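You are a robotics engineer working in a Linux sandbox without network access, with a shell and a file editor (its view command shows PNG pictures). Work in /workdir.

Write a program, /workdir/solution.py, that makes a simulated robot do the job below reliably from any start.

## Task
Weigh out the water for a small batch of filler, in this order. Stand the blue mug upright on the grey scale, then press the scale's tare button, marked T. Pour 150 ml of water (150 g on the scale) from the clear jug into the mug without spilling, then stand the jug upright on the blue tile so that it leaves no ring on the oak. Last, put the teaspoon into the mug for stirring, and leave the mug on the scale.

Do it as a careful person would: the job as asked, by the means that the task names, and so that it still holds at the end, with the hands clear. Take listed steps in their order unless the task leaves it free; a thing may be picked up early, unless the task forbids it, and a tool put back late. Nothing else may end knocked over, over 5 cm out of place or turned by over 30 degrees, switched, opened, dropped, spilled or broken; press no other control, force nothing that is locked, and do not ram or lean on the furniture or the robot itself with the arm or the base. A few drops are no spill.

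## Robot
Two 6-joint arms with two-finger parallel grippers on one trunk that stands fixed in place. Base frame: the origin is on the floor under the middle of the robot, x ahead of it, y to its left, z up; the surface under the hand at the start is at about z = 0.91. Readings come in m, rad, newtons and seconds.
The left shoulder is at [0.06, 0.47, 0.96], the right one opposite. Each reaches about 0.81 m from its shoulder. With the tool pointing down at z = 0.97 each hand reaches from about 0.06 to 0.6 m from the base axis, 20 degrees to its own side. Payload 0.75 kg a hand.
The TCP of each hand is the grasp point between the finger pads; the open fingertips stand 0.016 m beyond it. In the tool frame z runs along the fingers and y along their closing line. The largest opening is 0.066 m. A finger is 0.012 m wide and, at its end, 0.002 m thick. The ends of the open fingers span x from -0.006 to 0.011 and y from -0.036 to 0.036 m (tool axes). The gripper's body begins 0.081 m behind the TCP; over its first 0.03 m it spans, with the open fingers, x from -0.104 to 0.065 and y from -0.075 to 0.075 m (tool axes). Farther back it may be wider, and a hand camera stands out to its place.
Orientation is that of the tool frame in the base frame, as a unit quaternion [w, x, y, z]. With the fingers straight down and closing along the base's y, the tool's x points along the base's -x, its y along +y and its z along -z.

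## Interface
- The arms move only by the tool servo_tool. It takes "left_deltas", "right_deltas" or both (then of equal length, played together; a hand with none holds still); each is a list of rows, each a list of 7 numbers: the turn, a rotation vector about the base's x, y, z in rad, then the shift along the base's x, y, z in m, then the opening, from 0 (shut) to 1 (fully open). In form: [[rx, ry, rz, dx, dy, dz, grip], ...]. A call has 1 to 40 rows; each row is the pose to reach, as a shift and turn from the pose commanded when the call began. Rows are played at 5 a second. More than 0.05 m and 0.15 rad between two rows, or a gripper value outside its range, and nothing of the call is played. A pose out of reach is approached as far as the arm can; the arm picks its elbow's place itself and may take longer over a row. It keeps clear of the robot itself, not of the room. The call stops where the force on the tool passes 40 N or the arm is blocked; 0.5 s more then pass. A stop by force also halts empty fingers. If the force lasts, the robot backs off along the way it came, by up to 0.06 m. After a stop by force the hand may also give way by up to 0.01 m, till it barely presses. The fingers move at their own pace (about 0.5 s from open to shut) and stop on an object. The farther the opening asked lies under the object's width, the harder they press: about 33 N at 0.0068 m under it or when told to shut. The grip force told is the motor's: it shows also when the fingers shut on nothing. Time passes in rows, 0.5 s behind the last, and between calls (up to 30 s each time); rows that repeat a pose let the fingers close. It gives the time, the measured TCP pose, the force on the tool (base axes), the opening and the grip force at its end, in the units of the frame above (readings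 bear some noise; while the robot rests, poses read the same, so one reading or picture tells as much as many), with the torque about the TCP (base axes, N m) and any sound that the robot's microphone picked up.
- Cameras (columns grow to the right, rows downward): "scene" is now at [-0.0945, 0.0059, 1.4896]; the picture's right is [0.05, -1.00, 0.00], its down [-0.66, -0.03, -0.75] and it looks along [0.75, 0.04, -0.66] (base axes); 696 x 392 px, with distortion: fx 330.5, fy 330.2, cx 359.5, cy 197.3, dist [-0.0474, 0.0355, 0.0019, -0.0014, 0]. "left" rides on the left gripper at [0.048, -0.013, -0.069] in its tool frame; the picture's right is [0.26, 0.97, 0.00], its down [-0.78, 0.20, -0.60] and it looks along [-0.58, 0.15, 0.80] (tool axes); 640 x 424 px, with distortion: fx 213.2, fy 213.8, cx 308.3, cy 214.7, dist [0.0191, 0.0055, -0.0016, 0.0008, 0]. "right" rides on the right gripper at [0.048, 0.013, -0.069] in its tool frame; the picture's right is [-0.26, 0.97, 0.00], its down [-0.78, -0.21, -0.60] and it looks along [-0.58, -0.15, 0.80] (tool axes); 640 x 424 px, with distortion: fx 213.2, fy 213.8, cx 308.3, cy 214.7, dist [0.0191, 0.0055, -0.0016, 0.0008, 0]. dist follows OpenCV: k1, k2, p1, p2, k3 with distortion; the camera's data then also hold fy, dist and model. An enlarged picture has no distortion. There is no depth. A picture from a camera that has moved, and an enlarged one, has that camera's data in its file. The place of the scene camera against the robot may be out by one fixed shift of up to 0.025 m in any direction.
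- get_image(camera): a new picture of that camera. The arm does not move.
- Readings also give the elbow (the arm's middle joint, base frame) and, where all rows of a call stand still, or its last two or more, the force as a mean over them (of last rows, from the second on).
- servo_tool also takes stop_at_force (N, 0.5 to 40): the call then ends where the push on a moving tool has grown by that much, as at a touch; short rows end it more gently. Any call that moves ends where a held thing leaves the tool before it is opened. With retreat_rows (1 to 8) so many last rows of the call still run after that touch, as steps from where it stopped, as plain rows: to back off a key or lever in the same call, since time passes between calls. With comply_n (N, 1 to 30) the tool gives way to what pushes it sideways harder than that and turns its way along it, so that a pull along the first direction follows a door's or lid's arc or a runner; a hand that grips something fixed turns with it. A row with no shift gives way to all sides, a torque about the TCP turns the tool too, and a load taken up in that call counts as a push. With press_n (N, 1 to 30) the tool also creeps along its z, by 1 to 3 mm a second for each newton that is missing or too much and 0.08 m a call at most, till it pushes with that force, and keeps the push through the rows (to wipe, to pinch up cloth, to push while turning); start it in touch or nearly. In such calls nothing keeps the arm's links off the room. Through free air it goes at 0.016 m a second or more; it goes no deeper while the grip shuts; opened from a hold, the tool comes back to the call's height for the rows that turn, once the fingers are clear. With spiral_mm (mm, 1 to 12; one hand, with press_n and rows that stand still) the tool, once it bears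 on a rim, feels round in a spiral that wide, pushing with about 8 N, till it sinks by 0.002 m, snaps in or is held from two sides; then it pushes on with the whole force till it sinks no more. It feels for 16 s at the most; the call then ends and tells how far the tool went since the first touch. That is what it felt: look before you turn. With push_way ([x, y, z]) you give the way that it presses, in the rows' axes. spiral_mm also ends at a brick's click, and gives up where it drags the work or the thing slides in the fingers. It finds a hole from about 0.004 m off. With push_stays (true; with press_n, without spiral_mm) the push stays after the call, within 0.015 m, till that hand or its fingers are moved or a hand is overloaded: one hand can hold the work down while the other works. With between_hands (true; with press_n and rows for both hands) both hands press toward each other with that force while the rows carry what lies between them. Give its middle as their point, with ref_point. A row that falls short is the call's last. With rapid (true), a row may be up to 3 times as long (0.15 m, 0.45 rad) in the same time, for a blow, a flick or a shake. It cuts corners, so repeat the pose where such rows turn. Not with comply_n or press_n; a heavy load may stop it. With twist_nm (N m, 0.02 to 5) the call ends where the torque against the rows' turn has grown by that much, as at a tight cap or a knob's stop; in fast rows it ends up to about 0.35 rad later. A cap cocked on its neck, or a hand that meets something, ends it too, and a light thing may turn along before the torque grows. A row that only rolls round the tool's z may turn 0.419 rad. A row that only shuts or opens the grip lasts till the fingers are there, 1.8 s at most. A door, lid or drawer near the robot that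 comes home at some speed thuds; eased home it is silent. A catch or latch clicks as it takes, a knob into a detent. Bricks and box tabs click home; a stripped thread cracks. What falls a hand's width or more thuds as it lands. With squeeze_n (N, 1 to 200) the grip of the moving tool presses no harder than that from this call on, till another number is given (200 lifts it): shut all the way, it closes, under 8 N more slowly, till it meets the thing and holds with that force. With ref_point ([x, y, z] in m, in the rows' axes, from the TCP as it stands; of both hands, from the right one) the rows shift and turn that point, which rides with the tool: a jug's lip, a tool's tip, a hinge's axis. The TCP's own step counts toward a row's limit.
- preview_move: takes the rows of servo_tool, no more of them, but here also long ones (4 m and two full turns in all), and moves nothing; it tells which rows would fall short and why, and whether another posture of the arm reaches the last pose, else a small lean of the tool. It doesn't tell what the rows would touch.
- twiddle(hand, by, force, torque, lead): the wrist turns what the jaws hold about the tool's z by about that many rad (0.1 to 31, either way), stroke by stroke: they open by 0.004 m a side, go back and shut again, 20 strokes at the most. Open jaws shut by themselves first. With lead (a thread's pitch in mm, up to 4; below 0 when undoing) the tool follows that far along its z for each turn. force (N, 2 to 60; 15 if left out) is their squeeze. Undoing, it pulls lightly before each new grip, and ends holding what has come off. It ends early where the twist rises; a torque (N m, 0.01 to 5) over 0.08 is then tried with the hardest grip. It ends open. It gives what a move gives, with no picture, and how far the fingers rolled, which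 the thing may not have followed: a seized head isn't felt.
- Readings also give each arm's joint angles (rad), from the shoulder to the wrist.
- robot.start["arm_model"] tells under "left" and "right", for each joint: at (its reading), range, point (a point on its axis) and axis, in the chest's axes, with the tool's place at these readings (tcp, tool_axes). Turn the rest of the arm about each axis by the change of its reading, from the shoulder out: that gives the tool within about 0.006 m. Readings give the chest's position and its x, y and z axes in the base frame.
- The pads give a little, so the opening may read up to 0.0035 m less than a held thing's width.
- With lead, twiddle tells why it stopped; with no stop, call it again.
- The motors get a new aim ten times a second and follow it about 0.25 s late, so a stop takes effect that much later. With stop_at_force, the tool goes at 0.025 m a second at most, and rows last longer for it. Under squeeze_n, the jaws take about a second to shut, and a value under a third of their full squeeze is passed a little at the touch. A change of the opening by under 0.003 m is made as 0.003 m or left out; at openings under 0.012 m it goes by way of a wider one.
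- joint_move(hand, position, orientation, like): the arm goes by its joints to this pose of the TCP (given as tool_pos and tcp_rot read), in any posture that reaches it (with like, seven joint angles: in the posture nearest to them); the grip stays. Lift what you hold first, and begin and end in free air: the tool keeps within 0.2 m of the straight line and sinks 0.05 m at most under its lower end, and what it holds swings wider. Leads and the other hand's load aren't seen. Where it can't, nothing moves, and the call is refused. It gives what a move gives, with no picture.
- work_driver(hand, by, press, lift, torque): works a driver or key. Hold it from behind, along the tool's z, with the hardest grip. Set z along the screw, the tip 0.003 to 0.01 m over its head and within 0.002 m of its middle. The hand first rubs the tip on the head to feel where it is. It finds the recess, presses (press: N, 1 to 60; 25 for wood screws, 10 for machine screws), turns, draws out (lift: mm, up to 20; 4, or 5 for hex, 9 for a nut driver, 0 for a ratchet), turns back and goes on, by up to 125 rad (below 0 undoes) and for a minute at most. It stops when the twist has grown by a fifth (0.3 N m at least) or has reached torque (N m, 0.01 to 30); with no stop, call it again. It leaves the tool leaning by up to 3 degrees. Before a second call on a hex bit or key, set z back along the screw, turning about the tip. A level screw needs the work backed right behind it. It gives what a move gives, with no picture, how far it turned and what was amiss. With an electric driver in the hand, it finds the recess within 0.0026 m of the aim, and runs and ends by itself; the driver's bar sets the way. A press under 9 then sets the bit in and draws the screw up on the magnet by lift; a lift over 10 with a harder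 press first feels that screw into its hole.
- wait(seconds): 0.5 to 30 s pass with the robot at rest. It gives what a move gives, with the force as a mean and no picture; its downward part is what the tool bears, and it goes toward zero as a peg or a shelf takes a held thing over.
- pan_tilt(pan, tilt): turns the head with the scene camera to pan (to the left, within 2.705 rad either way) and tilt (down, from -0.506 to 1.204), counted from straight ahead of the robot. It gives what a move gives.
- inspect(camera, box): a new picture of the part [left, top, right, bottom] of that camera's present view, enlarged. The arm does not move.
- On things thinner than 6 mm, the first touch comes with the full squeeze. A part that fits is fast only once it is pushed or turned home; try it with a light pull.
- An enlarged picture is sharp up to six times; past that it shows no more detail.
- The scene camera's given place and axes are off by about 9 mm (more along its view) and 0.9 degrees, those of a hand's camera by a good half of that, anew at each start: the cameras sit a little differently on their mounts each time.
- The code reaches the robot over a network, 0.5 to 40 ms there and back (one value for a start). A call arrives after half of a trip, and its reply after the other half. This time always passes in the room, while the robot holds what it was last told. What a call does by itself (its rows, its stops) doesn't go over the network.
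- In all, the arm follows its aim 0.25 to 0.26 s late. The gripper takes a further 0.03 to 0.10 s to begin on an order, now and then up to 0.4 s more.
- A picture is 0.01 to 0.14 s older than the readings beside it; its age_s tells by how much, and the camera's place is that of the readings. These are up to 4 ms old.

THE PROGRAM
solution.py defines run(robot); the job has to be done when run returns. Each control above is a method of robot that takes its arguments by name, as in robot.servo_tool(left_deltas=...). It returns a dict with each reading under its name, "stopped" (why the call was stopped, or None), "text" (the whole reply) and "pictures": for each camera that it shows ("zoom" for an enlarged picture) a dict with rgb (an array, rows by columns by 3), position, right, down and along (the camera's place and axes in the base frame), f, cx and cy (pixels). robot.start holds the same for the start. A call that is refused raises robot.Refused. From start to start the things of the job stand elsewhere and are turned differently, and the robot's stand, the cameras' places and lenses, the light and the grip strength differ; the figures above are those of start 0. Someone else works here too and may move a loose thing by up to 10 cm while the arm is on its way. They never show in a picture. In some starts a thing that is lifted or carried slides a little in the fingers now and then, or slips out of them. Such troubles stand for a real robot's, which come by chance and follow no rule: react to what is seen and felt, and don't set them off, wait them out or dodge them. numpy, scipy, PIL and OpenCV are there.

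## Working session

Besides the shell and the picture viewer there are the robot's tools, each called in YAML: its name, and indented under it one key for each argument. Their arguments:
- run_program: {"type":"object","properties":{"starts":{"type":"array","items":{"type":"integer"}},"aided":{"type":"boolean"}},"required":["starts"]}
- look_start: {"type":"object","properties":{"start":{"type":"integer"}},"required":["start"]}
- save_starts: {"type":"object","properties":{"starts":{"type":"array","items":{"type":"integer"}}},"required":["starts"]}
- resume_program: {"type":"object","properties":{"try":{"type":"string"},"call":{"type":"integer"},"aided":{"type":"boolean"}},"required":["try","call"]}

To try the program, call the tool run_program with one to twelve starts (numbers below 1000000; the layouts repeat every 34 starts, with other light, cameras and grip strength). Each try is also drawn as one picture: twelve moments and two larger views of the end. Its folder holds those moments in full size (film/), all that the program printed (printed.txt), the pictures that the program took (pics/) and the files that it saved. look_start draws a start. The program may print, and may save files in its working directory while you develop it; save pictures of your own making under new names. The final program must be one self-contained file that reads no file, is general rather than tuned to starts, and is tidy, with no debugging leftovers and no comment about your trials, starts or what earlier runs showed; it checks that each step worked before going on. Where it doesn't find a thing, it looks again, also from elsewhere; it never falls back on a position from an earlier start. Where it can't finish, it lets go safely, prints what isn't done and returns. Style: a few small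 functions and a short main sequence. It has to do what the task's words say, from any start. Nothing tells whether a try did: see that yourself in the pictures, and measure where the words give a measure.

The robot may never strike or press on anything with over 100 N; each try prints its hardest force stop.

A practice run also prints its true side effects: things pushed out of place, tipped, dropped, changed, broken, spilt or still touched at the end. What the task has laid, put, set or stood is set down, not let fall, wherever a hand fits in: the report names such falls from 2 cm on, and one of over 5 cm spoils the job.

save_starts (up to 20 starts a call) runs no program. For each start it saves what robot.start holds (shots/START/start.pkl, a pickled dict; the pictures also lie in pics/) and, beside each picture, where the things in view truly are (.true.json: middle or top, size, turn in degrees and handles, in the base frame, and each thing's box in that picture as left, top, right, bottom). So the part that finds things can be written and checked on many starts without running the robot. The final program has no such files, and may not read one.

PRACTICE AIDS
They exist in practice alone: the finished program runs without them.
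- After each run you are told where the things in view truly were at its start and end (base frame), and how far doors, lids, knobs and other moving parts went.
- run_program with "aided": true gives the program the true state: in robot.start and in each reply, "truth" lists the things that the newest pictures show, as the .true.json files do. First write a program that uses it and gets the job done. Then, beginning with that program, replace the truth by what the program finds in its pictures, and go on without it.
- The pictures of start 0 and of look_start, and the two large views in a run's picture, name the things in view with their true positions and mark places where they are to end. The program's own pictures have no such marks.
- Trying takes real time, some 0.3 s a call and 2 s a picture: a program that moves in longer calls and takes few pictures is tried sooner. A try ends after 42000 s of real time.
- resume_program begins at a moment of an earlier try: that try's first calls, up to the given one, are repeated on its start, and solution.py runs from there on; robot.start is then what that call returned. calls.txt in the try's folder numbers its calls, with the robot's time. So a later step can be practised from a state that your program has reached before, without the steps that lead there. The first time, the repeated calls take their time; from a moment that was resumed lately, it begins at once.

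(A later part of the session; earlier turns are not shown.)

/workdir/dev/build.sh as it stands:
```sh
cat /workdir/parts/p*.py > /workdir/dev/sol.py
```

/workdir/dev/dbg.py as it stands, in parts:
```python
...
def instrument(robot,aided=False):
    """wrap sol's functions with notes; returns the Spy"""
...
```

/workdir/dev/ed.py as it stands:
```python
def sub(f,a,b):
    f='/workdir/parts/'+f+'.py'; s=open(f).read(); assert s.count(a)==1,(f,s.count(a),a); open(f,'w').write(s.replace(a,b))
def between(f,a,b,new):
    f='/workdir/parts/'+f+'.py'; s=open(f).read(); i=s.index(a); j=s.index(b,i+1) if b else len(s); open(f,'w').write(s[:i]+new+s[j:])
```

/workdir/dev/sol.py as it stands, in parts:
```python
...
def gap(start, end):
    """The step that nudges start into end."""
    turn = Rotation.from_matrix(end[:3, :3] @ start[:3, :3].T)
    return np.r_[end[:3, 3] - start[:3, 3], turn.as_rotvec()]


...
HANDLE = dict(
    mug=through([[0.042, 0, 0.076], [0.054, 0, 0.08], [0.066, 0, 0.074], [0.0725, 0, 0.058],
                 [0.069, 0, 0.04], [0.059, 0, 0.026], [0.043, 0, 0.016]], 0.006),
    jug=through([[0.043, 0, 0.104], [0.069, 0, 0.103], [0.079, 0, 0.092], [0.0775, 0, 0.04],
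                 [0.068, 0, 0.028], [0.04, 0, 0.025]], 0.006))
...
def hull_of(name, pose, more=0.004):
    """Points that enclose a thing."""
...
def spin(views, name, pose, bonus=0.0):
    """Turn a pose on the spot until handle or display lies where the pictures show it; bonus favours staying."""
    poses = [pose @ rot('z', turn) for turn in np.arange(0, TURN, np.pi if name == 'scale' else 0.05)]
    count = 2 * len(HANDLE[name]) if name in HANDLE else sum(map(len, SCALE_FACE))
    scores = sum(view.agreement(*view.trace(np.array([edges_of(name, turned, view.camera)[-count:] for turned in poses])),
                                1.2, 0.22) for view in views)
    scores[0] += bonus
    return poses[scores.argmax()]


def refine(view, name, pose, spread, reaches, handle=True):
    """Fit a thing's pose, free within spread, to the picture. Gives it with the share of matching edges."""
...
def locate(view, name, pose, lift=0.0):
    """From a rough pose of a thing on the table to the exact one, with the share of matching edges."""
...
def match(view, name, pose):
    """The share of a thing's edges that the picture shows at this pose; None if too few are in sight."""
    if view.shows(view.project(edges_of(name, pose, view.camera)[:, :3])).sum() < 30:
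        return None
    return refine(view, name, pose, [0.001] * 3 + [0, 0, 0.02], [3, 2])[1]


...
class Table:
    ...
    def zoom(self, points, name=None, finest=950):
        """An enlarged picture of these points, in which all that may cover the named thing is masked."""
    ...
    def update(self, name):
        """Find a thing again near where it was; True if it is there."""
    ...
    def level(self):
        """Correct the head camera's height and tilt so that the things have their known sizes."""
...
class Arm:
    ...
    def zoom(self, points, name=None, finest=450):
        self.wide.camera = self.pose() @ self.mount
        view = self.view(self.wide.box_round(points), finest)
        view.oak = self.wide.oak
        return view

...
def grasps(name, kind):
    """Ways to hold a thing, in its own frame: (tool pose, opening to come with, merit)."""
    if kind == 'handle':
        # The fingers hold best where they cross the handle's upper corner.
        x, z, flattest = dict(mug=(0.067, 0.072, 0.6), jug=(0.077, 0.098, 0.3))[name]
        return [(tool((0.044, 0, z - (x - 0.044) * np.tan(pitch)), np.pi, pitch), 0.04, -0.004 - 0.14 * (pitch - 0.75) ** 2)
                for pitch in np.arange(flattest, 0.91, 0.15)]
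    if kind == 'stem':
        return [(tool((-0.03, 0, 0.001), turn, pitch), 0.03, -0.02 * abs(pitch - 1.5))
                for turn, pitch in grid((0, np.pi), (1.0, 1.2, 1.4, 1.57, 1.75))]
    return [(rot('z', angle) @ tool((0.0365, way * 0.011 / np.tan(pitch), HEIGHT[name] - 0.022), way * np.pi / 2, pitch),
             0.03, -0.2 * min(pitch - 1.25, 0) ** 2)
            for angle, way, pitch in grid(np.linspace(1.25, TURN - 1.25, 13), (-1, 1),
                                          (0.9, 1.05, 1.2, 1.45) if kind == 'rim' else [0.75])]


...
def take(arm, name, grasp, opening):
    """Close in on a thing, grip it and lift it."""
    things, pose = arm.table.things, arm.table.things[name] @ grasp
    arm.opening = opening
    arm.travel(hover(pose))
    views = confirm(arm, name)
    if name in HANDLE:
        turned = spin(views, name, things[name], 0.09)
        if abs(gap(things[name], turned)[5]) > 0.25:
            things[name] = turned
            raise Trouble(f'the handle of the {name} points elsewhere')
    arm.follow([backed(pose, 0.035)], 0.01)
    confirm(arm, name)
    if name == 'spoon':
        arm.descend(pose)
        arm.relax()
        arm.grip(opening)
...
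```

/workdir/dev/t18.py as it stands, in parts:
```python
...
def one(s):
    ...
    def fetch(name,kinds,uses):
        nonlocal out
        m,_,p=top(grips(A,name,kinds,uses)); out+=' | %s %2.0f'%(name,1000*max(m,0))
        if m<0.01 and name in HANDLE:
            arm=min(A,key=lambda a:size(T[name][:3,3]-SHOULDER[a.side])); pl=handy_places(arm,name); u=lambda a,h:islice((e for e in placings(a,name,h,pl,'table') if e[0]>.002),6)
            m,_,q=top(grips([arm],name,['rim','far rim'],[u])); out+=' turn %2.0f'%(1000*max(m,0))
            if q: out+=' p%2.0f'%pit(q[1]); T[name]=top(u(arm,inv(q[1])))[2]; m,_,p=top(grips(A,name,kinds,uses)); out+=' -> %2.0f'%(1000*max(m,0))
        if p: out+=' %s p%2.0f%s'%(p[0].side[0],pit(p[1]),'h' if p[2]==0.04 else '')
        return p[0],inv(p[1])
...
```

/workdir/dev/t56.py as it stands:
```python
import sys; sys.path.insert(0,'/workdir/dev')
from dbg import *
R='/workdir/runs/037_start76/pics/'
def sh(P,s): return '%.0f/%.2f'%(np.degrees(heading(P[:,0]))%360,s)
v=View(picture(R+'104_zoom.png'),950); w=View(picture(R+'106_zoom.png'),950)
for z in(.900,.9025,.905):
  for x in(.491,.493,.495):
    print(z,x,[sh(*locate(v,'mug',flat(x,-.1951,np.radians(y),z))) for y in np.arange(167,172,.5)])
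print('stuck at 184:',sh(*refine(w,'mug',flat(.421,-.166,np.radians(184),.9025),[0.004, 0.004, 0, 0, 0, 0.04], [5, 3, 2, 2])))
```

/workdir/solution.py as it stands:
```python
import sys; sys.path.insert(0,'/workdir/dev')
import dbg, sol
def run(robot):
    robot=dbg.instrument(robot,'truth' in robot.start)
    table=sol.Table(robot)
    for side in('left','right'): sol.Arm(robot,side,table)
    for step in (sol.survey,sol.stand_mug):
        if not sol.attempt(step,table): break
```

```bash
cd /workdir; python - <<'E'
import sys; sys.path.insert(0,'dev')
from ed import *
sub('p6',"np.pi, pitch), 0.04, -0.004","np.pi, pitch), 0.06, -0.004")
sub('p3',"np.pi if name == 'scale' else 0.05)","np.pi if name == 'scale' else 0.03)")
sub('p7',"if abs(gap(things[name], turned)[5]) > 0.25:","if abs(gap(things[name], turned)[5]) > 0.16:")
E
sh dev/build.sh; sed -i 's/p\[2\]==0.04/p[2]==0.06/' dev/t18.py; python dev/t56.py | cut -c1-140; timeout 500 python dev/t18.py | sort -n
cat > dev/test_dry.py <<'E'
import sys; sys.path.insert(0,'/workdir/dev')
import dbg, sol
def run(robot):
    sol.TARGET=0
    sol.run(dbg.instrument(robot,'truth' in robot.start))
E
cp dev/test_dry.py solution.py
```

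```text
0.9 0.491 ['171/0.74', '171/0.74', '171/0.74', '171/0.72', '171/0.71', '171/0.74', '171/0.75', '171/0.74', '171/0.74', '171/0.74']
0.9 0.493 ['171/0.75', '171/0.72', '171/0.72', '171/0.74', '171/0.72', '171/0.74', '171/0.75', '171/0.75', '171/0.74', '171/0.71']
0.9 0.495 ['171/0.74', '171/0.72', '171/0.74', '171/0.74', '171/0.71', '171/0.75', '171/0.76', '171/0.75', '171/0.72', '171/0.75']
0.9025 0.491 ['171/0.80', '171/0.79', '171/0.78', '171/0.79', '171/0.78', '171/0.78', '171/0.80', '171/0.80', '171/0.79', '171/0.78']
0.9025 0.493 ['171/0.78', '171/0.79', '171/0.80', '171/0.79', '171/0.78', '171/0.80', '171/0.79', '171/0.78', '171/0.79', '171/0.80']
0.9025 0.495 ['184/0.61', '184/0.58', '184/0.56', '184/0.58', '184/0.58', '184/0.54', '185/0.46', '184/0.59', '184/0.58', '184/0.54']
0.905 0.491 ['185/0.76', '185/0.76', '186/0.76', '185/0.76', '185/0.76', '171/0.72', '186/0.76', '185/0.76', '185/0.76', '186/0.74']
0.905 0.493 ['183/0.57', '183/0.57', '185/0.58', '183/0.58', '183/0.57', '184/0.57', '183/0.56', '183/0.58', '184/0.54', '183/0.57']
0.905 0.495 ['184/0.58', '183/0.59', '183/0.61', '184/0.59', '184/0.57', '183/0.58', '183/0.59', '184/0.57', '183/0.57', '184/0.54']
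stuck at 184: 183/0.72
 0 | mug 35 r p43h | tare 12 l p45 | jug 27 l p43h lip 1.6 34 38 LOOK | spoon  5 r p80 p 4 5s
 1 | mug  0 turn 15 p43 -> 34 r p34h | tare 27 r p67 | jug 13 l p26h lip 1.6 13 66  | spoon 21 r p90 p14 2s
 2 | mug  0 turn 35 p69 -> 31 r p34h | tare 35 l p74 | jug 34 l p43h lip -1.6 34 79  | spoon 24 l p80 p17 7s
 3 | mug 30 r p43h | tare 35 r p60 | jug  4 turn 35 p83 -> 28 l p43h lip 1.6 28 80  | spoon 26 l p69 p14 6s
 4 | mug  0 turn 32 p60 -> 35 r p43h | tare 14 r p37 | jug 21 l p34h lip 1.6 30 80  | spoon 18 l p80 p 3 4s
 5 | mug 35 r p43h | tare 35 r p60 | jug  0 turn 22 p69 -> 31 l p43h lip 1.6 31 80  | spoon 20 r p80 p10 4s
 6 | mug  7 turn 35 p83 -> 35 r p43h | tare 34 l p74 | jug  0 turn 35 p83 -> 34 l p43h lip 1.6 34 80  | spoon 24 l p80 p17 11s
 7 | mug 23 r p52 | tare 35 r p60 | jug 34 l p43h lip -1.6 34 80  | spoon 26 r p69 p21 5s
 8 | mug  0 turn 35 p69 -> 33 r p34h | tare 23 r p60 | jug  0 turn 35 p69 -> 32 l p34h lip 1.6 32 80  | spoon 12 r p69 p 7 6s
 9 | mug  0 turn 24 p60 -> 35 r p34h | tare 35 l p74 | jug 34 l p43h lip 1.9 34 76  | spoon 14 l p80 p 4 5s
10 | mug 35 r p43h | tare 35 r p67 | jug 34 l p43h lip 1.6 34 80  | spoon 14 l p80 p 4 4s
11 | mug 35 r p43h | tare 35 l p45 | jug 21 l p43h lip 1.6 34 34 LOOK | spoon 26 r p69 p14 4s
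12 | mug 35 r p43h | tare 35 l p52 | jug 33 l p34h lip 1.6  4 25 LOOK | spoon 11 r p80 p17 3s
13 | mug 12 r p60 | tare 35 r p60 | jug  0 turn 25 p69 -> 30 l p34h lip 1.6 30 72  | spoon 24 r p80 p17 7s
14 | mug 35 r p43h | tare 35 r p52 | jug 34 l p43h lip 1.6 34 80  | spoon 16 l p57 p19 4s
15 | mug 35 r p69 | tare 32 r p67 | jug  0 turn 35 p83 -> 34 l p43h lip 1.6 34 80  | spoon 24 r p80 p17 13s
16 | mug 31 r p52 | tare 35 r p60 | jug 26 l p43h lip -1.6 26 80  | spoon 24 r p80 p17 4s
17 | mug  3 turn 29 p60 -> 28 r p43h | tare 35 r p67 | jug 12 l p34h lip -1.6 18 62  | spoon 24 r p80 p17 4s
18 | mug 29 r p34h | tare 12 r p37 | jug 34 l p43h lip 1.6 34 75  | spoon 13 l p80 p 4 3s
19 | mug 22 r p69 | tare 35 r p74 | jug  0 turn 35 p69 -> 35 l p26h lip 1.6 35 75  | spoon 24 r p80 p17 7s
```

```bash
cd /workdir; python - <<'E'
import sys; sys.path.insert(0,'dev')
from ed import *
between('p3','    def update(self, name):','    def level(self):','''    def update(self, name):
        """Find a thing again near where it was; True if it is there."""
        pose, margin = self.things[name], 0.05 if name in HANDLE else 0.02
        view = self.zoom(hull_of(name, pose, margin), name)
        if match(view, name, pose) is None:
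            return True
        pose, share = refine(view, name, pose, [0.004, 0.004, 0, 0, 0, 0.04], [5, 3, 2, 2])
        elsewhere, better = locate(view, name, pose)
        if better > max(share + 0.1, 0.36):
            pose, share = locate(self.zoom(hull_of(name, elsewhere, margin), name), name, elsewhere)
        if share > 0.36:
            self.things[name] = pose
        return share > 0.36

''')
E
sh dev/build.sh; python dev/lint.py; cp dev/test_dry.py solution.py
```

```text
unused ['_', '__init__']
undefined []
zoom unused locals {'name'}
1646 lines; longest 130 over 120: 14
```

run_program:
  starts: [82,83,84,85,86,87,102,103,104,105,106,107]
  aided: true

```text
start 82: the program ran to its end; ended at 283 s after 241 calls; force stops 0; side effects: none; picture: runs/039_start82/film.png
truly, at the start (base frame, m): mug middle [0.375, -0.242, 0.957], turned -115.0 degrees; batch scale middle [0.526, -0.039, 0.919], turned 8.0 degrees; batch scale tare button middle [0.592, -0.117, 0.929], slid to -0.0 (shut 0.0, open 0.002); gauging jug middle [0.313, 0.162, 0.97], turned 150.0 degrees; navy wall tile middle [0.611, 0.272, 0.914], turned 88.0 degrees; teaspoon middle [0.383, -0.076, 0.917], turned -96.0 degrees
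truly, at the end (base frame, m): mug middle [0.514, -0.03, 0.975], turned -155.0 degrees; batch scale middle [0.526, -0.039, 0.919], turned 8.0 degrees; batch scale tare button middle [0.592, -0.117, 0.929], slid to -0.0 (shut 0.0, open 0.002); gauging jug middle [0.588, 0.276, 0.978], turned 158.0 degrees; navy wall tile middle [0.611, 0.272, 0.914], turned 87.0 degrees; teaspoon middle [0.511, -0.016, 0.997], turned -30.0 degrees
truly, parts that move: batch scale tare button slides from 0 (shut) to 2 (open) mm: -0 at the start, -0 to 2 on the way, -0 at the end
Done, with 0 g of water in the mug.

start 83: the program ran to its end; ended at 413 s after 377 calls; force stops 0; side effects: none; picture: runs/039_start83/film.png
truly, at the start (base frame, m): mug middle [0.462, -0.336, 0.957], turned 90.0 degrees; batch scale middle [0.438, -0.09, 0.919], turned 6.0 degrees; batch scale tare button middle [0.501, -0.17, 0.929], slid to -0.0 (shut 0.0, open 0.002); gauging jug middle [0.353, 0.131, 0.97], turned -51.0 degrees; navy wall tile middle [0.642, 0.173, 0.914], turned 152.0 degrees; teaspoon middle [0.289, -0.157, 0.917], turned 87.0 degrees; filler powder pot middle [0.653, -0.2, 0.965], turned 90.0 degrees
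truly, at the end (base frame, m): mug middle [0.436, -0.058, 0.975], turned 97.0 degrees; batch scale middle [0.438, -0.09, 0.919], turned 6.0 degrees; batch scale tare button middle [0.501, -0.17, 0.929], slid to -0.0 (shut 0.0, open 0.002); gauging jug middle [0.615, 0.184, 0.978], turned 152.0 degrees; navy wall tile middle [0.642, 0.173, 0.914], turned 152.0 degrees; teaspoon middle [0.458, -0.061, 1.001], turned -151.0 degrees
truly, parts that move: batch scale tare button slides from 0 (shut) to 2 (open) mm: -0 at the start, -0 to 2 on the way, -0 at the end
Trying to stand the mug on the scale: the mug is no longer where it was.
Done, with 0 g of water in the mug.

start 84: the program ran to its end; ended at 423 s after 396 calls; force stops 0; side effects: none; picture: runs/039_start84/film.png
truly, at the start (base frame, m): mug middle [0.532, -0.305, 0.957], turned -45.0 degrees; batch scale middle [0.535, -0.021, 0.919], turned -88.0 degrees; batch scale tare button middle [0.451, -0.079, 0.929], slid to -0.0 (shut 0.0, open 0.002); gauging jug middle [0.411, 0.18, 0.97], turned -168.0 degrees; navy wall tile middle [0.607, 0.211, 0.914], turned 71.0 degrees; teaspoon middle [0.364, -0.222, 0.917], turned 73.0 degrees
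truly, at the end (base frame, m): mug middle [0.547, -0.034, 0.975], turned -103.0 degrees; batch scale middle [0.535, -0.021, 0.919], turned -88.0 degrees; batch scale tare button middle [0.451, -0.079, 0.929], slid to -0.0 (shut 0.0, open 0.002); gauging jug middle [0.578, 0.219, 0.978], turned 150.0 degrees; navy wall tile middle [0.607, 0.211, 0.914], turned 71.0 degrees; teaspoon middle [0.57, -0.004, 0.999], turned -152.0 degrees
truly, parts that move: batch scale tare button slides from 0 (shut) to 2 (open) mm: -0 at the start, -0 to 2 on the way, -0 at the end
Trying to stand the mug on the scale: the mug is no longer where it was.
Done, with 0 g of water in the mug.

start 85: the program ran to its end; ended at 372 s after 315 calls; force stops 0; side effects: none; picture: runs/039_start85/film.png
truly, at the start (base frame, m): mug middle [0.672, -0.342, 0.957], turned 56.0 degrees; batch scale middle [0.615, -0.1, 0.919], turned -90.0 degrees; batch scale tare button middle [0.529, -0.155, 0.929], slid to -0.0 (shut 0.0, open 0.002); gauging jug middle [0.432, 0.082, 0.97], turned -165.0 degrees; navy wall tile middle [0.755, 0.182, 0.914], turned 162.0 degrees; teaspoon middle [0.445, -0.257, 0.917], turned -100.0 degrees
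truly, at the end (base frame, m): mug middle [0.584, -0.086, 0.975], turned -119.0 degrees; batch scale middle [0.615, -0.1, 0.919], turned -90.0 degrees; batch scale tare button middle [0.529, -0.155, 0.929], slid to -0.0 (shut 0.0, open 0.002); gauging jug middle [0.749, 0.196, 0.978], turned 148.0 degrees; navy wall tile middle [0.755, 0.182, 0.914], turned 162.0 degrees; teaspoon middle [0.619, -0.064, 1.002], turned -155.0 degrees
truly, parts that move: batch scale tare button slides from 0 (shut) to 2 (open) mm: -0 at the start, -0 to 2 on the way, -0 at the end
Done, with 0 g of water in the mug.

start 86: the program ran to its end; ended at 285 s after 252 calls; force stops 0; side effects: none; picture: runs/039_start86/film.png
truly, at the start (base frame, m): mug middle [0.593, -0.295, 0.957], turned 135.0 degrees; batch scale middle [0.64, 0.052, 0.919], turned -20.0 degrees; gauging jug middle [0.441, 0.298, 0.97], turned 83.0 degrees; navy wall tile middle [0.752, 0.325, 0.914], turned 23.0 degrees; teaspoon middle [0.416, 0.1, 0.917], turned 56.0 degrees
truly, at the end (base frame, m): mug middle [0.577, 0.028, 0.975], turned -138.0 degrees; batch scale middle [0.64, 0.052, 0.919], turned -20.0 degrees; batch scale tare button middle [0.662, -0.048, 0.929], slid to -0.0 (shut 0.0, open 0.002); gauging jug middle [0.728, 0.328, 0.978], turned 169.0 degrees; navy wall tile middle [0.752, 0.325, 0.914], turned 23.0 degrees; teaspoon middle [0.611, 0.032, 0.999], turned 155.0 degrees
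truly, parts that move: batch scale tare button slides from 0 (shut) to 2 (open) mm: -0 at the start, -0 to 2 on the way, -0 at the end
Done, with 0 g of water in the mug.

start 87: the program ran to its end; ended at 272 s after 229 calls; force stops 1, the hardest at 40 N; side effects: spilled 108 ml or g; gauging jug is still touched; something was spilt; picture: runs/039_start87/film.png
truly, at the start (base frame, m): mug middle [0.448, -0.417, 0.957], turned 116.0 degrees; batch scale middle [0.537, -0.168, 0.919], turned -104.0 degrees; batch scale tare button middle [0.44, -0.201, 0.929], slid to -0.0 (shut 0.0, open 0.002); gauging jug middle [0.377, 0.064, 0.97], turned -9.0 degrees; navy wall tile middle [0.644, 0.009, 0.914], turned -8.0 degrees; teaspoon middle [0.332, -0.351, 0.917], turned 100.0 degrees
truly, at the end (base frame, m): mug middle [0.516, -0.102, 0.975], turned 107.0 degrees; batch scale middle [0.537, -0.168, 0.919], turned -104.0 degrees; batch scale tare button middle [0.44, -0.201, 0.929], slid to -0.0 (shut 0.0, open 0.002); gauging jug middle [0.364, 0.105, 1.031], turned 87.0 degrees; navy wall tile middle [0.644, 0.009, 0.914], turned -8.0 degrees; teaspoon middle [0.332, -0.351, 0.917], turned 100.0 degrees
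truly, parts that move: batch scale tare button slides from 0 (shut) to 2 (open) mm: -0 at the start, -0 to 2 on the way, -0 at the end
Trying to pour the water: the handle of the jug points elsewhere.
Trying to pour the water: the jug has slid in the left hand.
Trying to pour the water: the left arm was stopped in row 3 (left hand): the arm was blocked (forearm on something outside); the commanded pose is now the measured one.
Trying to pour the water: the left arm was stopped in row 3 (left hand): the arm was blocked (forearm on something outside); the commanded pose is now the measured one.
Trying to pour the water: the left arm was stopped in row 1 (left hand): the arm was blocked (forearm on something outside); the commanded pose is now the measured one.
Trying to pour the water: the left arm was stopped in row 3 (left hand): the arm was blocked (forearm on something outside); the commanded pose is now the measured one.
Trying to pour the water: the left arm was stopped in row 3 (left hand): the arm was blocked (forearm on something outside); the commanded pose is now the measured one.
Trying to pour the water: the left arm was stopped in row 3 (left hand): the arm was blocked (forearm on something outside); the commanded pose is now the measured one.
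Not done: pour the water; stand the jug on the tile; put the teaspoon into the mug

start 102: the program ran to its end; ended at 353 s after 276 calls; force stops 0; side effects: none; picture: runs/039_start102/film.png
truly, at the start (base frame, m): mug middle [0.447, -0.3, 0.957], turned 163.0 degrees; batch scale middle [0.541, -0.045, 0.919], turned 100.0 degrees; batch scale tare button middle [0.616, 0.024, 0.929], slid to -0.0 (shut 0.0, open 0.002); gauging jug middle [0.391, 0.188, 0.97], turned -172.0 degrees; navy wall tile middle [0.629, 0.229, 0.914], turned 17.0 degrees; teaspoon middle [0.321, -0.019, 0.917], turned 156.0 degrees
truly, at the end (base frame, m): mug middle [0.508, -0.049, 0.975], turned 175.0 degrees; batch scale middle [0.541, -0.045, 0.919], turned 100.0 degrees; batch scale tare button middle [0.616, 0.024, 0.929], slid to -0.0 (shut 0.0, open 0.002); gauging jug middle [0.609, 0.242, 0.978], turned 148.0 degrees; navy wall tile middle [0.629, 0.229, 0.914], turned 17.0 degrees; teaspoon middle [0.536, -0.034, 0.998], turned -129.0 degrees
truly, parts that move: batch scale tare button slides from 0 (shut) to 2 (open) mm: -0 at the start, -0 to 2 on the way, -0 at the end
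Done, with 0 g of water in the mug.

start 103: the program ran to its end; ended at 99 s after 120 calls; force stops 0; side effects: none; picture: runs/039_start103/film.png
truly, at the start (base frame, m): mug middle [0.743, -0.348, 0.957], turned -58.0 degrees; batch scale middle [0.65, -0.108, 0.919], turned -82.0 degrees; batch scale tare button middle [0.573, -0.175, 0.929], slid to -0.0 (shut 0.0, open 0.002); gauging jug middle [0.474, 0.128, 0.97], turned 154.0 degrees; navy wall tile middle [0.739, 0.156, 0.914], turned -83.0 degrees; teaspoon middle [0.442, -0.229, 0.917], turned -125.0 degrees
truly, at the end (base frame, m): mug middle [0.81, -0.299, 0.957], turned -67.0 degrees; batch scale middle [0.65, -0.108, 0.919], turned -82.0 degrees; batch scale tare button middle [0.573, -0.175, 0.929], slid to -0.0 (shut 0.0, open 0.002); gauging jug middle [0.474, 0.128, 0.97], turned 154.0 degrees; navy wall tile middle [0.739, 0.156, 0.914], turned -83.0 degrees; teaspoon middle [0.442, -0.229, 0.917], turned -125.0 degrees
truly, parts that move: batch scale tare button slides from 0 (shut) to 2 (open) mm: -0 at the start, -0 to -0 on the way, -0 at the end
Trying to stand the mug on the scale: the mug is no longer where it was.
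Trying to stand the mug on the scale: there is no way to take the mug.
Trying to stand the mug on the scale: there is no way to take the mug.
Trying to stand the mug on the scale: there is no way to take the mug.
Trying to stand the mug on the scale: there is no way to take the mug.
Trying to stand the mug on the scale: there is no way to take the mug.
Trying to stand the mug on the scale: there is no way to take the mug.
Trying to stand the mug on the scale: there is no way to take the mug.
Not done: stand the mug on the scale; tare the scale; pour the water; stand the jug on the tile; put the teaspoon into the mug

start 104: the program ran to its end; ended at 309 s after 271 calls; force stops 0; side effects: none; picture: runs/039_start104/film.png
truly, at the start (base frame, m): mug middle [0.417, -0.119, 0.957], turned 1.0 degrees; batch scale middle [0.541, 0.096, 0.919], turned -172.0 degrees; batch scale tare button middle [0.474, 0.173, 0.929], slid to -0.0 (shut 0.0, open 0.002); gauging jug middle [0.413, 0.383, 0.97], turned 120.0 degrees; navy wall tile middle [0.629, 0.314, 0.914], turned -140.0 degrees; teaspoon middle [0.284, 0.074, 0.917], turned -68.0 degrees
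truly, at the end (base frame, m): mug middle [0.534, 0.071, 0.975], turned -124.0 degrees; batch scale middle [0.541, 0.096, 0.919], turned -172.0 degrees; batch scale tare button middle [0.474, 0.173, 0.929], slid to -0.0 (shut 0.0, open 0.002); gauging jug middle [0.605, 0.317, 0.978], turned 162.0 degrees; navy wall tile middle [0.629, 0.314, 0.914], turned -140.0 degrees; teaspoon middle [0.564, 0.073, 1.0], turned 154.0 degrees
truly, parts that move: batch scale tare button slides from 0 (shut) to 2 (open) mm: -0 at the start, -0 to 2 on the way, -0 at the end
Done, with 0 g of water in the mug.

start 105: the program ran to its end; ended at 335 s after 287 calls; force stops 0; side effects: none; picture: runs/039_start105/film.png
truly, at the start (base frame, m): mug middle [0.486, -0.212, 0.957], turned -142.0 degrees; batch scale middle [0.58, 0.006, 0.919], turned -90.0 degrees; batch scale tare button middle [0.494, -0.049, 0.929], slid to -0.0 (shut 0.0, open 0.002); gauging jug middle [0.425, 0.194, 0.97], turned -123.0 degrees; navy wall tile middle [0.682, 0.252, 0.914], turned -96.0 degrees; teaspoon middle [0.344, -0.086, 0.917], turned -54.0 degrees
truly, at the end (base frame, m): mug middle [0.569, -0.051, 0.975], turned -123.0 degrees; batch scale middle [0.58, 0.006, 0.919], turned -90.0 degrees; batch scale tare button middle [0.494, -0.049, 0.929], slid to -0.0 (shut 0.0, open 0.002); gauging jug middle [0.659, 0.262, 0.978], turned 147.0 degrees; navy wall tile middle [0.682, 0.252, 0.914], turned -96.0 degrees; teaspoon middle [0.597, -0.028, 0.998], turned -153.0 degrees
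truly, parts that move: batch scale tare button slides from 0 (shut) to 2 (open) mm: -0 at the start, -0 to 2 on the way, -0 at the end
Done, with 0 g of water in the mug.

start 106: the program ran to its end; ended at 581 s after 550 calls; force stops 10, the hardest at 56 N; side effects: teaspoon is still touched; picture: runs/039_start106/film.png
truly, at the start (base frame, m): mug middle [0.605, -0.237, 0.957], turned 90.0 degrees; batch scale middle [0.647, -0.011, 0.919], turned -6.0 degrees; batch scale tare button middle [0.692, -0.103, 0.929], slid to -0.0 (shut 0.0, open 0.002); gauging jug middle [0.513, 0.315, 0.97], turned 152.0 degrees; navy wall tile middle [0.719, 0.349, 0.914], turned -38.0 degrees; teaspoon middle [0.448, 0.069, 0.917], turned -69.0 degrees
truly, at the end (base frame, m): mug middle [0.595, -0.011, 0.975], turned -140.0 degrees; batch scale middle [0.647, -0.011, 0.919], turned -6.0 degrees; batch scale tare button middle [0.692, -0.103, 0.929], slid to -0.0 (shut 0.0, open 0.002); gauging jug middle [0.697, 0.354, 0.978], turned 172.0 degrees; navy wall tile middle [0.719, 0.349, 0.914], turned -38.0 degrees; teaspoon middle [0.32, 0.523, 1.16], turned 20.0 degrees
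truly, parts that move: batch scale tare button slides from 0 (shut) to 2 (open) mm: -0 at the start, -0 to 2 on the way, -0 at the end
Trying to put the teaspoon into the mug: the spoon is no longer where it was.
Trying to put the teaspoon into the mug: the spoon has slid in the left hand.
Trying to put the teaspoon into the mug: the left arm was stopped in row 1 (left hand): the force on the tool passed its limit at 41 N (the readings are from after the stop); the commanded pose is now the measured one.
Trying to put the teaspoon into the mug: the left arm was stopped in row 1 (left hand): the force on the tool passed its limit at 56 N (the readings are from after the stop); the commanded pose is now the measured one.
Trying to put the teaspoon into the mug: the left arm was stopped in row 1 (left hand): the force on the tool passed its limit at 44 N (the readings are from after the stop); the commanded pose is now the measured one.
Trying to put the teaspoon into the mug: the left arm was stopped in row 1 (left hand): the force on the tool passed its limit at 40 N (the readings are from after the stop); the commanded pose is now the measured one.
Trying to put the teaspoon into the mug: the left arm was stopped in row 1 (left hand): the force on the tool passed its limit at 40 N (the readings are from after the stop); the commanded pose is now the measured one.
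Trying to put the teaspoon into the mug: the left arm was stopped in row 1 (left hand): the force on the tool passed its limit at 50 N (the readings are from after the stop); the commanded pose is now the measured one.
Not done: put the teaspoon into the mug

start 107: the program ran to its end; ended at 307 s after 265 calls; force stops 0; side effects: none; picture: runs/039_start107/film.png
truly, at the start (base frame, m): mug middle [0.39, -0.19, 0.957], turned -171.0 degrees; batch scale middle [0.58, 0.011, 0.919], turned -90.0 degrees; gauging jug middle [0.534, 0.182, 0.97], turned -129.0 degrees; navy wall tile middle [0.66, 0.335, 0.914], turned -172.0 degrees; teaspoon middle [0.364, -0.053, 0.917], turned 51.0 degrees
truly, at the end (base frame, m): mug middle [0.571, -0.046, 0.975], turned -120.0 degrees; batch scale middle [0.58, 0.011, 0.919], turned -90.0 degrees; batch scale tare button middle [0.494, -0.044, 0.929], slid to -0.0 (shut 0.0, open 0.002); gauging jug middle [0.638, 0.347, 0.978], turned 146.0 degrees; navy wall tile middle [0.66, 0.335, 0.914], turned -172.0 degrees; teaspoon middle [0.601, -0.022, 1.0], turned -154.0 degrees
truly, parts that move: batch scale tare button slides from 0 (shut) to 2 (open) mm: -0 at the start, -0 to 2 on the way, -0 at the end
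Done, with 0 g of water in the mug.
```

View /workdir/runs/039_start87/film.png

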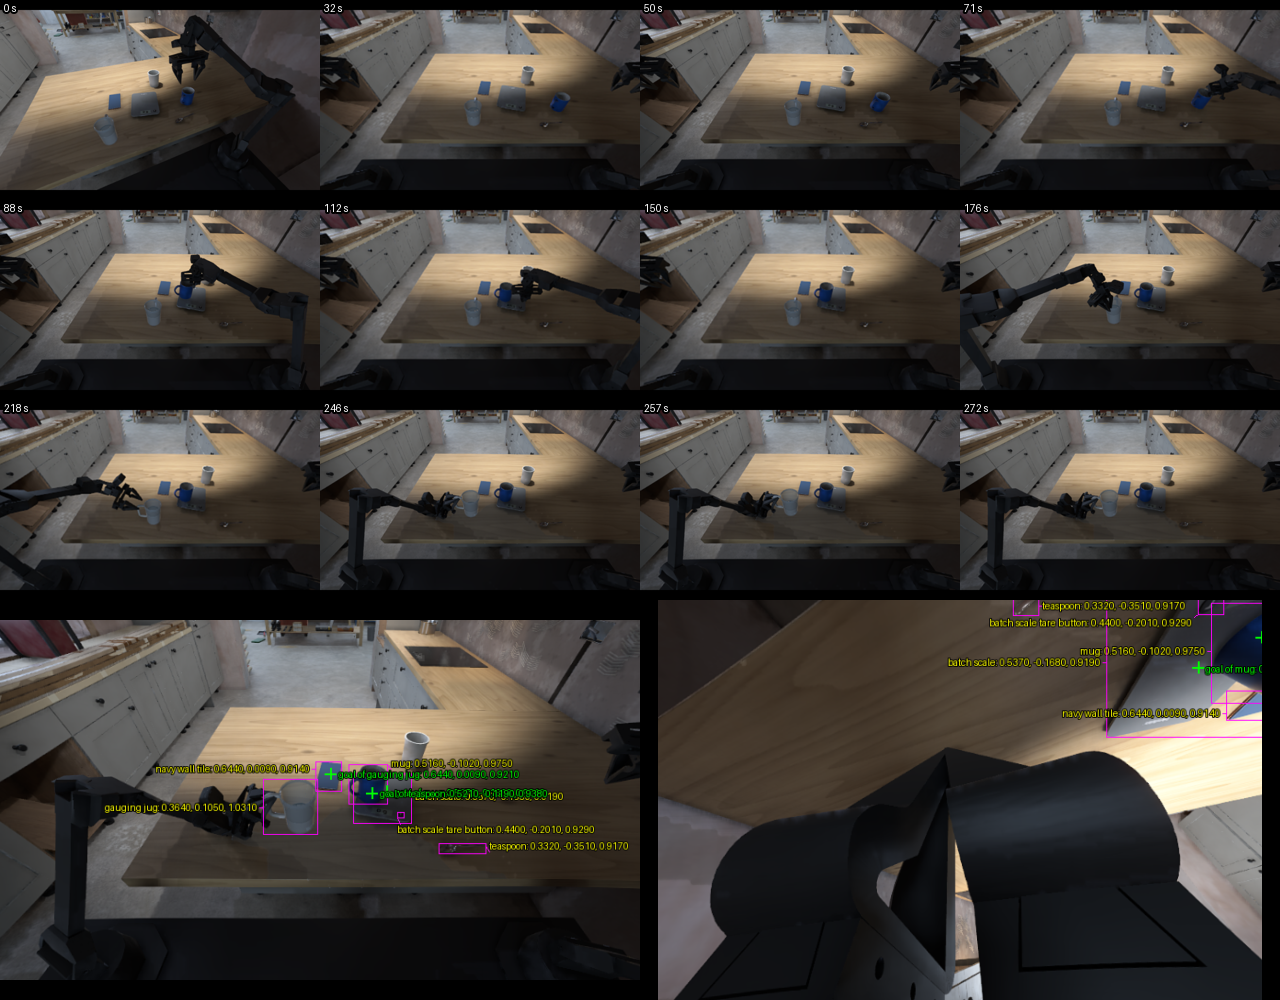

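```bash
cd /workdir; awk '/STEP pour/{f=1} f' runs/039_start87/log.txt | grep -vE 'inspect|get_image|-- match|-- locate' | cut -c1-170 | head -120
```

```text
   == STEP pour the water wall 200 cpu 22
   CHECKPOINT pour 103
   -- update mug True (528 -123 928 y108 t0)
   -- update jug True (359 64 910 y-39 t0)
   >> turn_handle jug
   >> take jug
106 servo_tool t139.6 l n33 p[ 368.5  117.  1123.2] F[-11.2  12.4  -8.8] w30.1
107 servo_tool t140.3 l n1 p[ 368.3  118.1 1124.5] F[-4.6  3.3 -9.4] w30.1
108 servo_tool t141.0 l n1 p[ 369.1  118.3 1127. ] F[-1.2  1.6 -7.9] w30.1
109 servo_tool t141.8 l n1 p[ 366.9  118.4 1128.5] F[ 13.6 -14.7  11.2] w30.1
   -- register  n136 [ 0.9  0.  -0.4  5.7 -1.6 -6.6]
   -- spin jug (359 64 910 y-39 t0) (359 64 910 y-10 t0)
   >> recover
112 servo_tool t150.3 l n33 p[ 297.3  518.4 1198.7] F[9.  1.3 7.6] w30.1
113 servo_tool t151.5 r n3 p[ 285.3 -512.  1198.7] F[ 2.5 -1.7  0.2] w0.0
   -- update scale True (541 -171 910 y-103 t0)
   -- update jug True (359 64 910 y-8 t0)
   -- update tile True (649 7 910 y-7 t0)
   -- update cup True (733 -302 910 y160 t0)
   -- update spoon True (337 -358 910 y100 t0)
   -- update mug True (528 -123 928 y108 t0)
   -- update mug True (528 -123 928 y108 t0)
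   -- update jug True (359 64 910 y-8 t0)
   >> turn_handle jug
   >> take jug
122 servo_tool t162.3 l n36 p[ 337.8  118.4 1134.2] F[-14.4  12.4 -12.9] w30.1
123 servo_tool t163.0 l n1 p[ 339.5  116.5 1132. ] F[ 2.9 -0.9  7.4] w30.1
   -- register  n228 [-4.1 -2.4 -1.4 -1.2  1.8 13.6]
   -- spin jug (359 64 910 y-8 t0) (359 64 910 y-8 t0)
126 servo_tool t166.4 l n8 p[ 323.8   89.5 1062.5] F[ 9.9 -9.3  6.8] w30.1
127 servo_tool t167.2 l n1 p[ 323.8   89.9 1062.4] F[ 5.  -6.9  2.2] w30.1
   -- register  n136 [-0.4 -0.5 -0.4 -1.9 -0.4  0.4]
130 servo_tool t169.6 l n4 p[ 321.7   83.9 1031.5] F[ 3.2 -1.4  6.9] w30.1
131 servo_tool t170.3 l n1 p[ 321.5   83.9 1028.5] F[ 2.4 -2.3  6.4] w30.1
   -- register  n72 [ 0.   0.3 -0.3 -2.7  1.8 -4.7]
134 servo_tool t172.2 l n1 p[ 321.3   83.8 1026.8] F[3.2 0.2 6.9] w3.1
135 servo_tool t173.3 l n3 p[ 322.6   81.6 1056.2] F[ -4.3   6.5 -11.6] w3.1 H[25 60 49] t1 f939
136 servo_tool t174.1 l n1 p[ 320.6   83.3 1048.3] F[ 16.9 -16.6   3.6] w3.1 H[24 61 49] t0 f931
   -- register  n51 [ 2.  -4.1 -2.7 -7.4  7.5  5.8]
   -- register ['jug'] n84 [  0.4  -0.9  -0.   24.1  17.8 -40.2]
   -- register ['jug'] n81 [  0.5  -0.9   0.  245.9 -95.8 -44. ]
   -- register ['jug'] n84 [   0.2   -0.7   -0.1  460.9 -213.9  -43.8]
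   -- register ['jug'] n0 [  -0.6    1.8   -4.2  337.1 -179.2   64.7]
   -- track 6 (357 63 931 y-11 t2) ERR [ 1.8 -0.2 -1.5] yaw -11 tilt 0
   >> set_down
140 servo_tool t177.4 l n3 p[ 323.2   78.8 1047.6] F[ 16.1 -16.6   2.9] w2.9 H[22 60 53] t4 f925
141 servo_tool t178.6 l n3 p[ 324.8   73.8 1046.9] F[ 15.3 -16.2   2.8] w2.9 H[21 59 52] t4 f925
142 servo_tool t179.8 l n3 p[ 328.    68.7 1046.8] F[ 14.9 -17.4   2.7] w2.9 H[20 58 52] t4 f926
143 servo_tool t180.9 l n3 p[ 329.3   64.3 1047. ] F[ 12.6 -15.    0.4] w2.9 H[20 57 51] t4 f927
144 servo_tool t182.0 l n3 p[ 331.4   60.3 1049.6] F[ -4.8   8.8 -10.1] w2.9 H[18 56 51] t5 f931
145 servo_tool t183.2 l n3 p[ 332.5   55.1 1054. ] F[-11.2  17.2 -11. ] w2.9 H[18 55 50] t6 f935
146 servo_tool t184.5 l n3 p[ 335.    51.3 1051.8] F[ -9.5  17.4 -10.9] w2.9 H[18 55 50] t6 f933
147 servo_tool t185.7 l n3 p[ 337.8   44.9 1050.6] F[ -9.7  18.1 -10.7] w2.9 H[19 54 50] t6 f932
148 servo_tool t186.8 l n3 p[ 340.5   39.7 1049.7] F[ -7.9  19.1 -11.7] w2.9 H[20 53 49] t6 f930
149 servo_tool t187.7 l n2 p[ 341.    37.6 1048.7] F[ -9.8  19.  -11.6] w2.9 H[19 53 50] t6 f929
150 servo_tool t188.5 l n1 p[ 343.5   38.2 1043.1] F[-11.6  20.7 -11.6] w2.9 H[20 53 50] t5 f925
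   -- register  n59 [  7.1  -3.   -4.2   3.4   4.5 -11.3]
   -- register ['jug'] n95 [ -4.7  -0.3   0.6 -17.5 -58.1 -52. ]
   -- register ['jug'] n102 [  -4.4   -0.5   -0.4 -110.2 -286.7  -59.8]
   -- register ['jug'] n99 [  -4.1   -0.     0.4 -216.1 -513.6  -61.3]
   -- register ['jug'] n0 [   1.8    1.4   -0.7 -196.7 -196.4   -2.3]
   -- track 7 (361 60 932 y81 t4) ERR [-4.9 -0.4  2.8] yaw 82 tilt 5
154 servo_tool t191.7 l n3 p[ 348.6   38.7 1037.7] F[-12.4  20.3 -12.6] w2.9 H[20 53 50] t2 f922
155 servo_tool t192.4 l n1 p[ 350.4   39.4 1035. ] F[-12.7  20.3 -12.1] w2.9 H[20 53 51] t1 f920
156 servo_tool t193.2 l n1 p[ 351.7   39.2 1026.9] F[ 2.4 -7.   2.8] w2.9 H[20 53 50] t1 f912
157 servo_tool t193.9 l n1 p[ 351.7   39.5 1024.4] F[ 3.  -8.9  8. ] w2.9 H[19 53 50] t1 f909
158 servo_tool t194.7 l n1 p[ 352.3   37.8 1023.8] F[  7.4 -15.2  15.2] w2.9 H[20 54 49] t1 f910
   -- descend [ 2.7 -0.7  2.6 -8.4 -6.5  6.3]
   >> release
159 servo_tool t195.4 l n1 p[ 352.    40.1 1016.9] F[-7.2 14.5 -5.1] w35.8
160 servo_tool t197.3 l n7 p[ 342.8   43.6 1079.1] F[-11.3  21.4 -12. ] w35.8
161 servo_tool t205.9 l n40 p[ 330.2  497.4 1190. ] F[10.6  1.5  8.6] w35.8
162 servo_tool t207.5 l n5 p[ 299.9  520.8 1191.1] F[5.8 0.8 4.4] w35.8
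   -- update jug True (362 65 910 y82 t0)
   >> take jug
164 servo_tool t213.5 l n22 p[ 386.1  210.3 1059. ] F[ 2.  -0.6  6. ] w59.8
165 servo_tool t214.2 l n1 p[ 385.9  211.5 1061. ] F[12.7 -1.9 -0.8] w59.8
166 servo_tool t214.9 l n1 p[ 384.9  211.3 1064.8] F[ 0.7  1.2 -8.1] w59.8
   -- register  n252 [-1.9 -5.5 -3.4 -7.4  3.8  7.9]
   -- spin jug (362 65 910 y82 t0) (362 65 910 y82 t0)
169 servo_tool t218.3 l n8 p[ 373.3  142.9 1041.7] F[-11.7   7.3  -1.6] w59.8
170 servo_tool t219.0 l n1 p[ 374.6  141.8 1039.5] F[-12.7   6.7  -1.1] w59.8
   -- register  n172 [ 1.   3.4  1.3 -3.1  4.2 -3.8]
173 servo_tool t221.4 l n4 p[ 372.2  124.5 1010.1] F[2.5 0.  6. ] w59.8
   -- register  n123 [-0.4 -3.   0.3 -3.6  2.7  2.6]
176 servo_tool t223.4 l n1 p[ 371.6  124.3 1007.8] F[-1.4  1.2  4.3] w6.1
177 servo_tool t224.6 l n3 p[ 374.2  122.4 1036.3] F[  0.4  -1.4 -13. ] w5.9 H[21 -2 48] t1 f938
178 servo_tool t225.3 l n1 p[ 371.7  123.6 1031.9] F[15.5 -6.1 -5.8] w5.9 H[21 -2 47] t1 f933
   -- register  n149 [-3.   5.   0.9  2.4  0.8 -1.3]
   -- register ['jug'] n98 [ 3.1 -1.1 -3.6 55.2 18.2 28.1]
   -- register ['jug'] n82 [   1.3   -0.3   -0.8 -223.3   44.2   50.3]
   -- register ['jug'] n95 [   4.4   -1.1   -3.9 -441.3  103.6   22.5]
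   -- register ['jug'] n0 [  3.7   3.2   3.   38.4 -80.  -10.1]
   -- track 11 (367 67 928 y83 t3) ERR [ 2.4  0.7 -4.8] yaw 85 tilt 1
   -- update mug True (528 -123 928 y108 t0)
183 servo_tool t230.9 l n3 p[ 357.6  138.6 1089. ] F[  0.2  -1.6 -12. ] w11.3 H[63 -5 11] t68 f946
   >> recover
   >> put_back
   -- register  n89 [-0.8  4.2  4.4 -0.   1.8 -0.1]
   -- register ['jug'] n0 [  -0.1   -1.6    1.6 -109.7   50.7  -66.6]
   -- register ['jug'] n0 [  2.6   1.5   7.5  30.3 -91.8   4.1]
   -- register ['jug'] n0 [  6.9   0.4   2.5 -55.9  -9.3  77. ]
   -- register ['jug'] n69 [ -4.7   5.4  -7.  321.3  17.5   0.4]
   -- track 141 (360 196 984 y79 t67) ERR [-0.7 -1.6 -0.8] yaw 81 tilt 68
   >> set_down
187 servo_tool t234.5 l n3 p[ 358.1  136.9 1088. ] F[ 1.  -2.7  3.7] w11.2 H[64 -7 10] t58 f938
188 servo_tool t235.7 l n3 p[ 361.9  136.5 1080.5] F[ 2.9 -2.3  3.8] w11.2 H[66 -8 10] t48 f928
189 servo_tool t236.8 l n3 p[ 364.4  136.4 1072.5] F[ 2.8 -1.6  4.4] w11.2 H[ 67 -10   9] t38 f921
190 servo_tool t238.0 l n3 p[ 369.3  135.7 1064.2] F[ 2.6 -0.3  4.1] w11.2 H[ 67 -12   9] t28 f919
191 servo_tool t239.2 l n3 p[ 371.4  135.6 1056.5] F[-11.3   5.2   3.4] w11.2 H[ 68 -13   8] t18 f921
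192 servo_tool t240.6 l n3 p[ 374.8  138.3 1053.8] F[-1.8  1.2 -1.1] w11.2 H[ 68 -14   8] t9 f932 STOP stopped in row 3 (left hand): the arm was blocked (forearm on somet
   >> recover
   >> put_back
   -- register  n0 [0. 0. 0. 0. 0. 0.]
   -- register ['jug'] n71 [  1.6  -4.2  -0.4  18.6  13.  -63.6]
   -- register ['jug'] n68 [  -0.3   -5.     1.1 -220.8   55.3  -46.2]
   -- register ['jug'] n65 [   2.1   -6.4   -1.7 -419.3   48.2    6.3]
   -- register ['jug'] n0 [   4.7   -4.2    1.4 -155.4    4.1  -51.9]
   -- track 7 (357 75 942 y78 t8) ERR [-4.   0.2  2.8] yaw 82 tilt 9
   >> set_down
```

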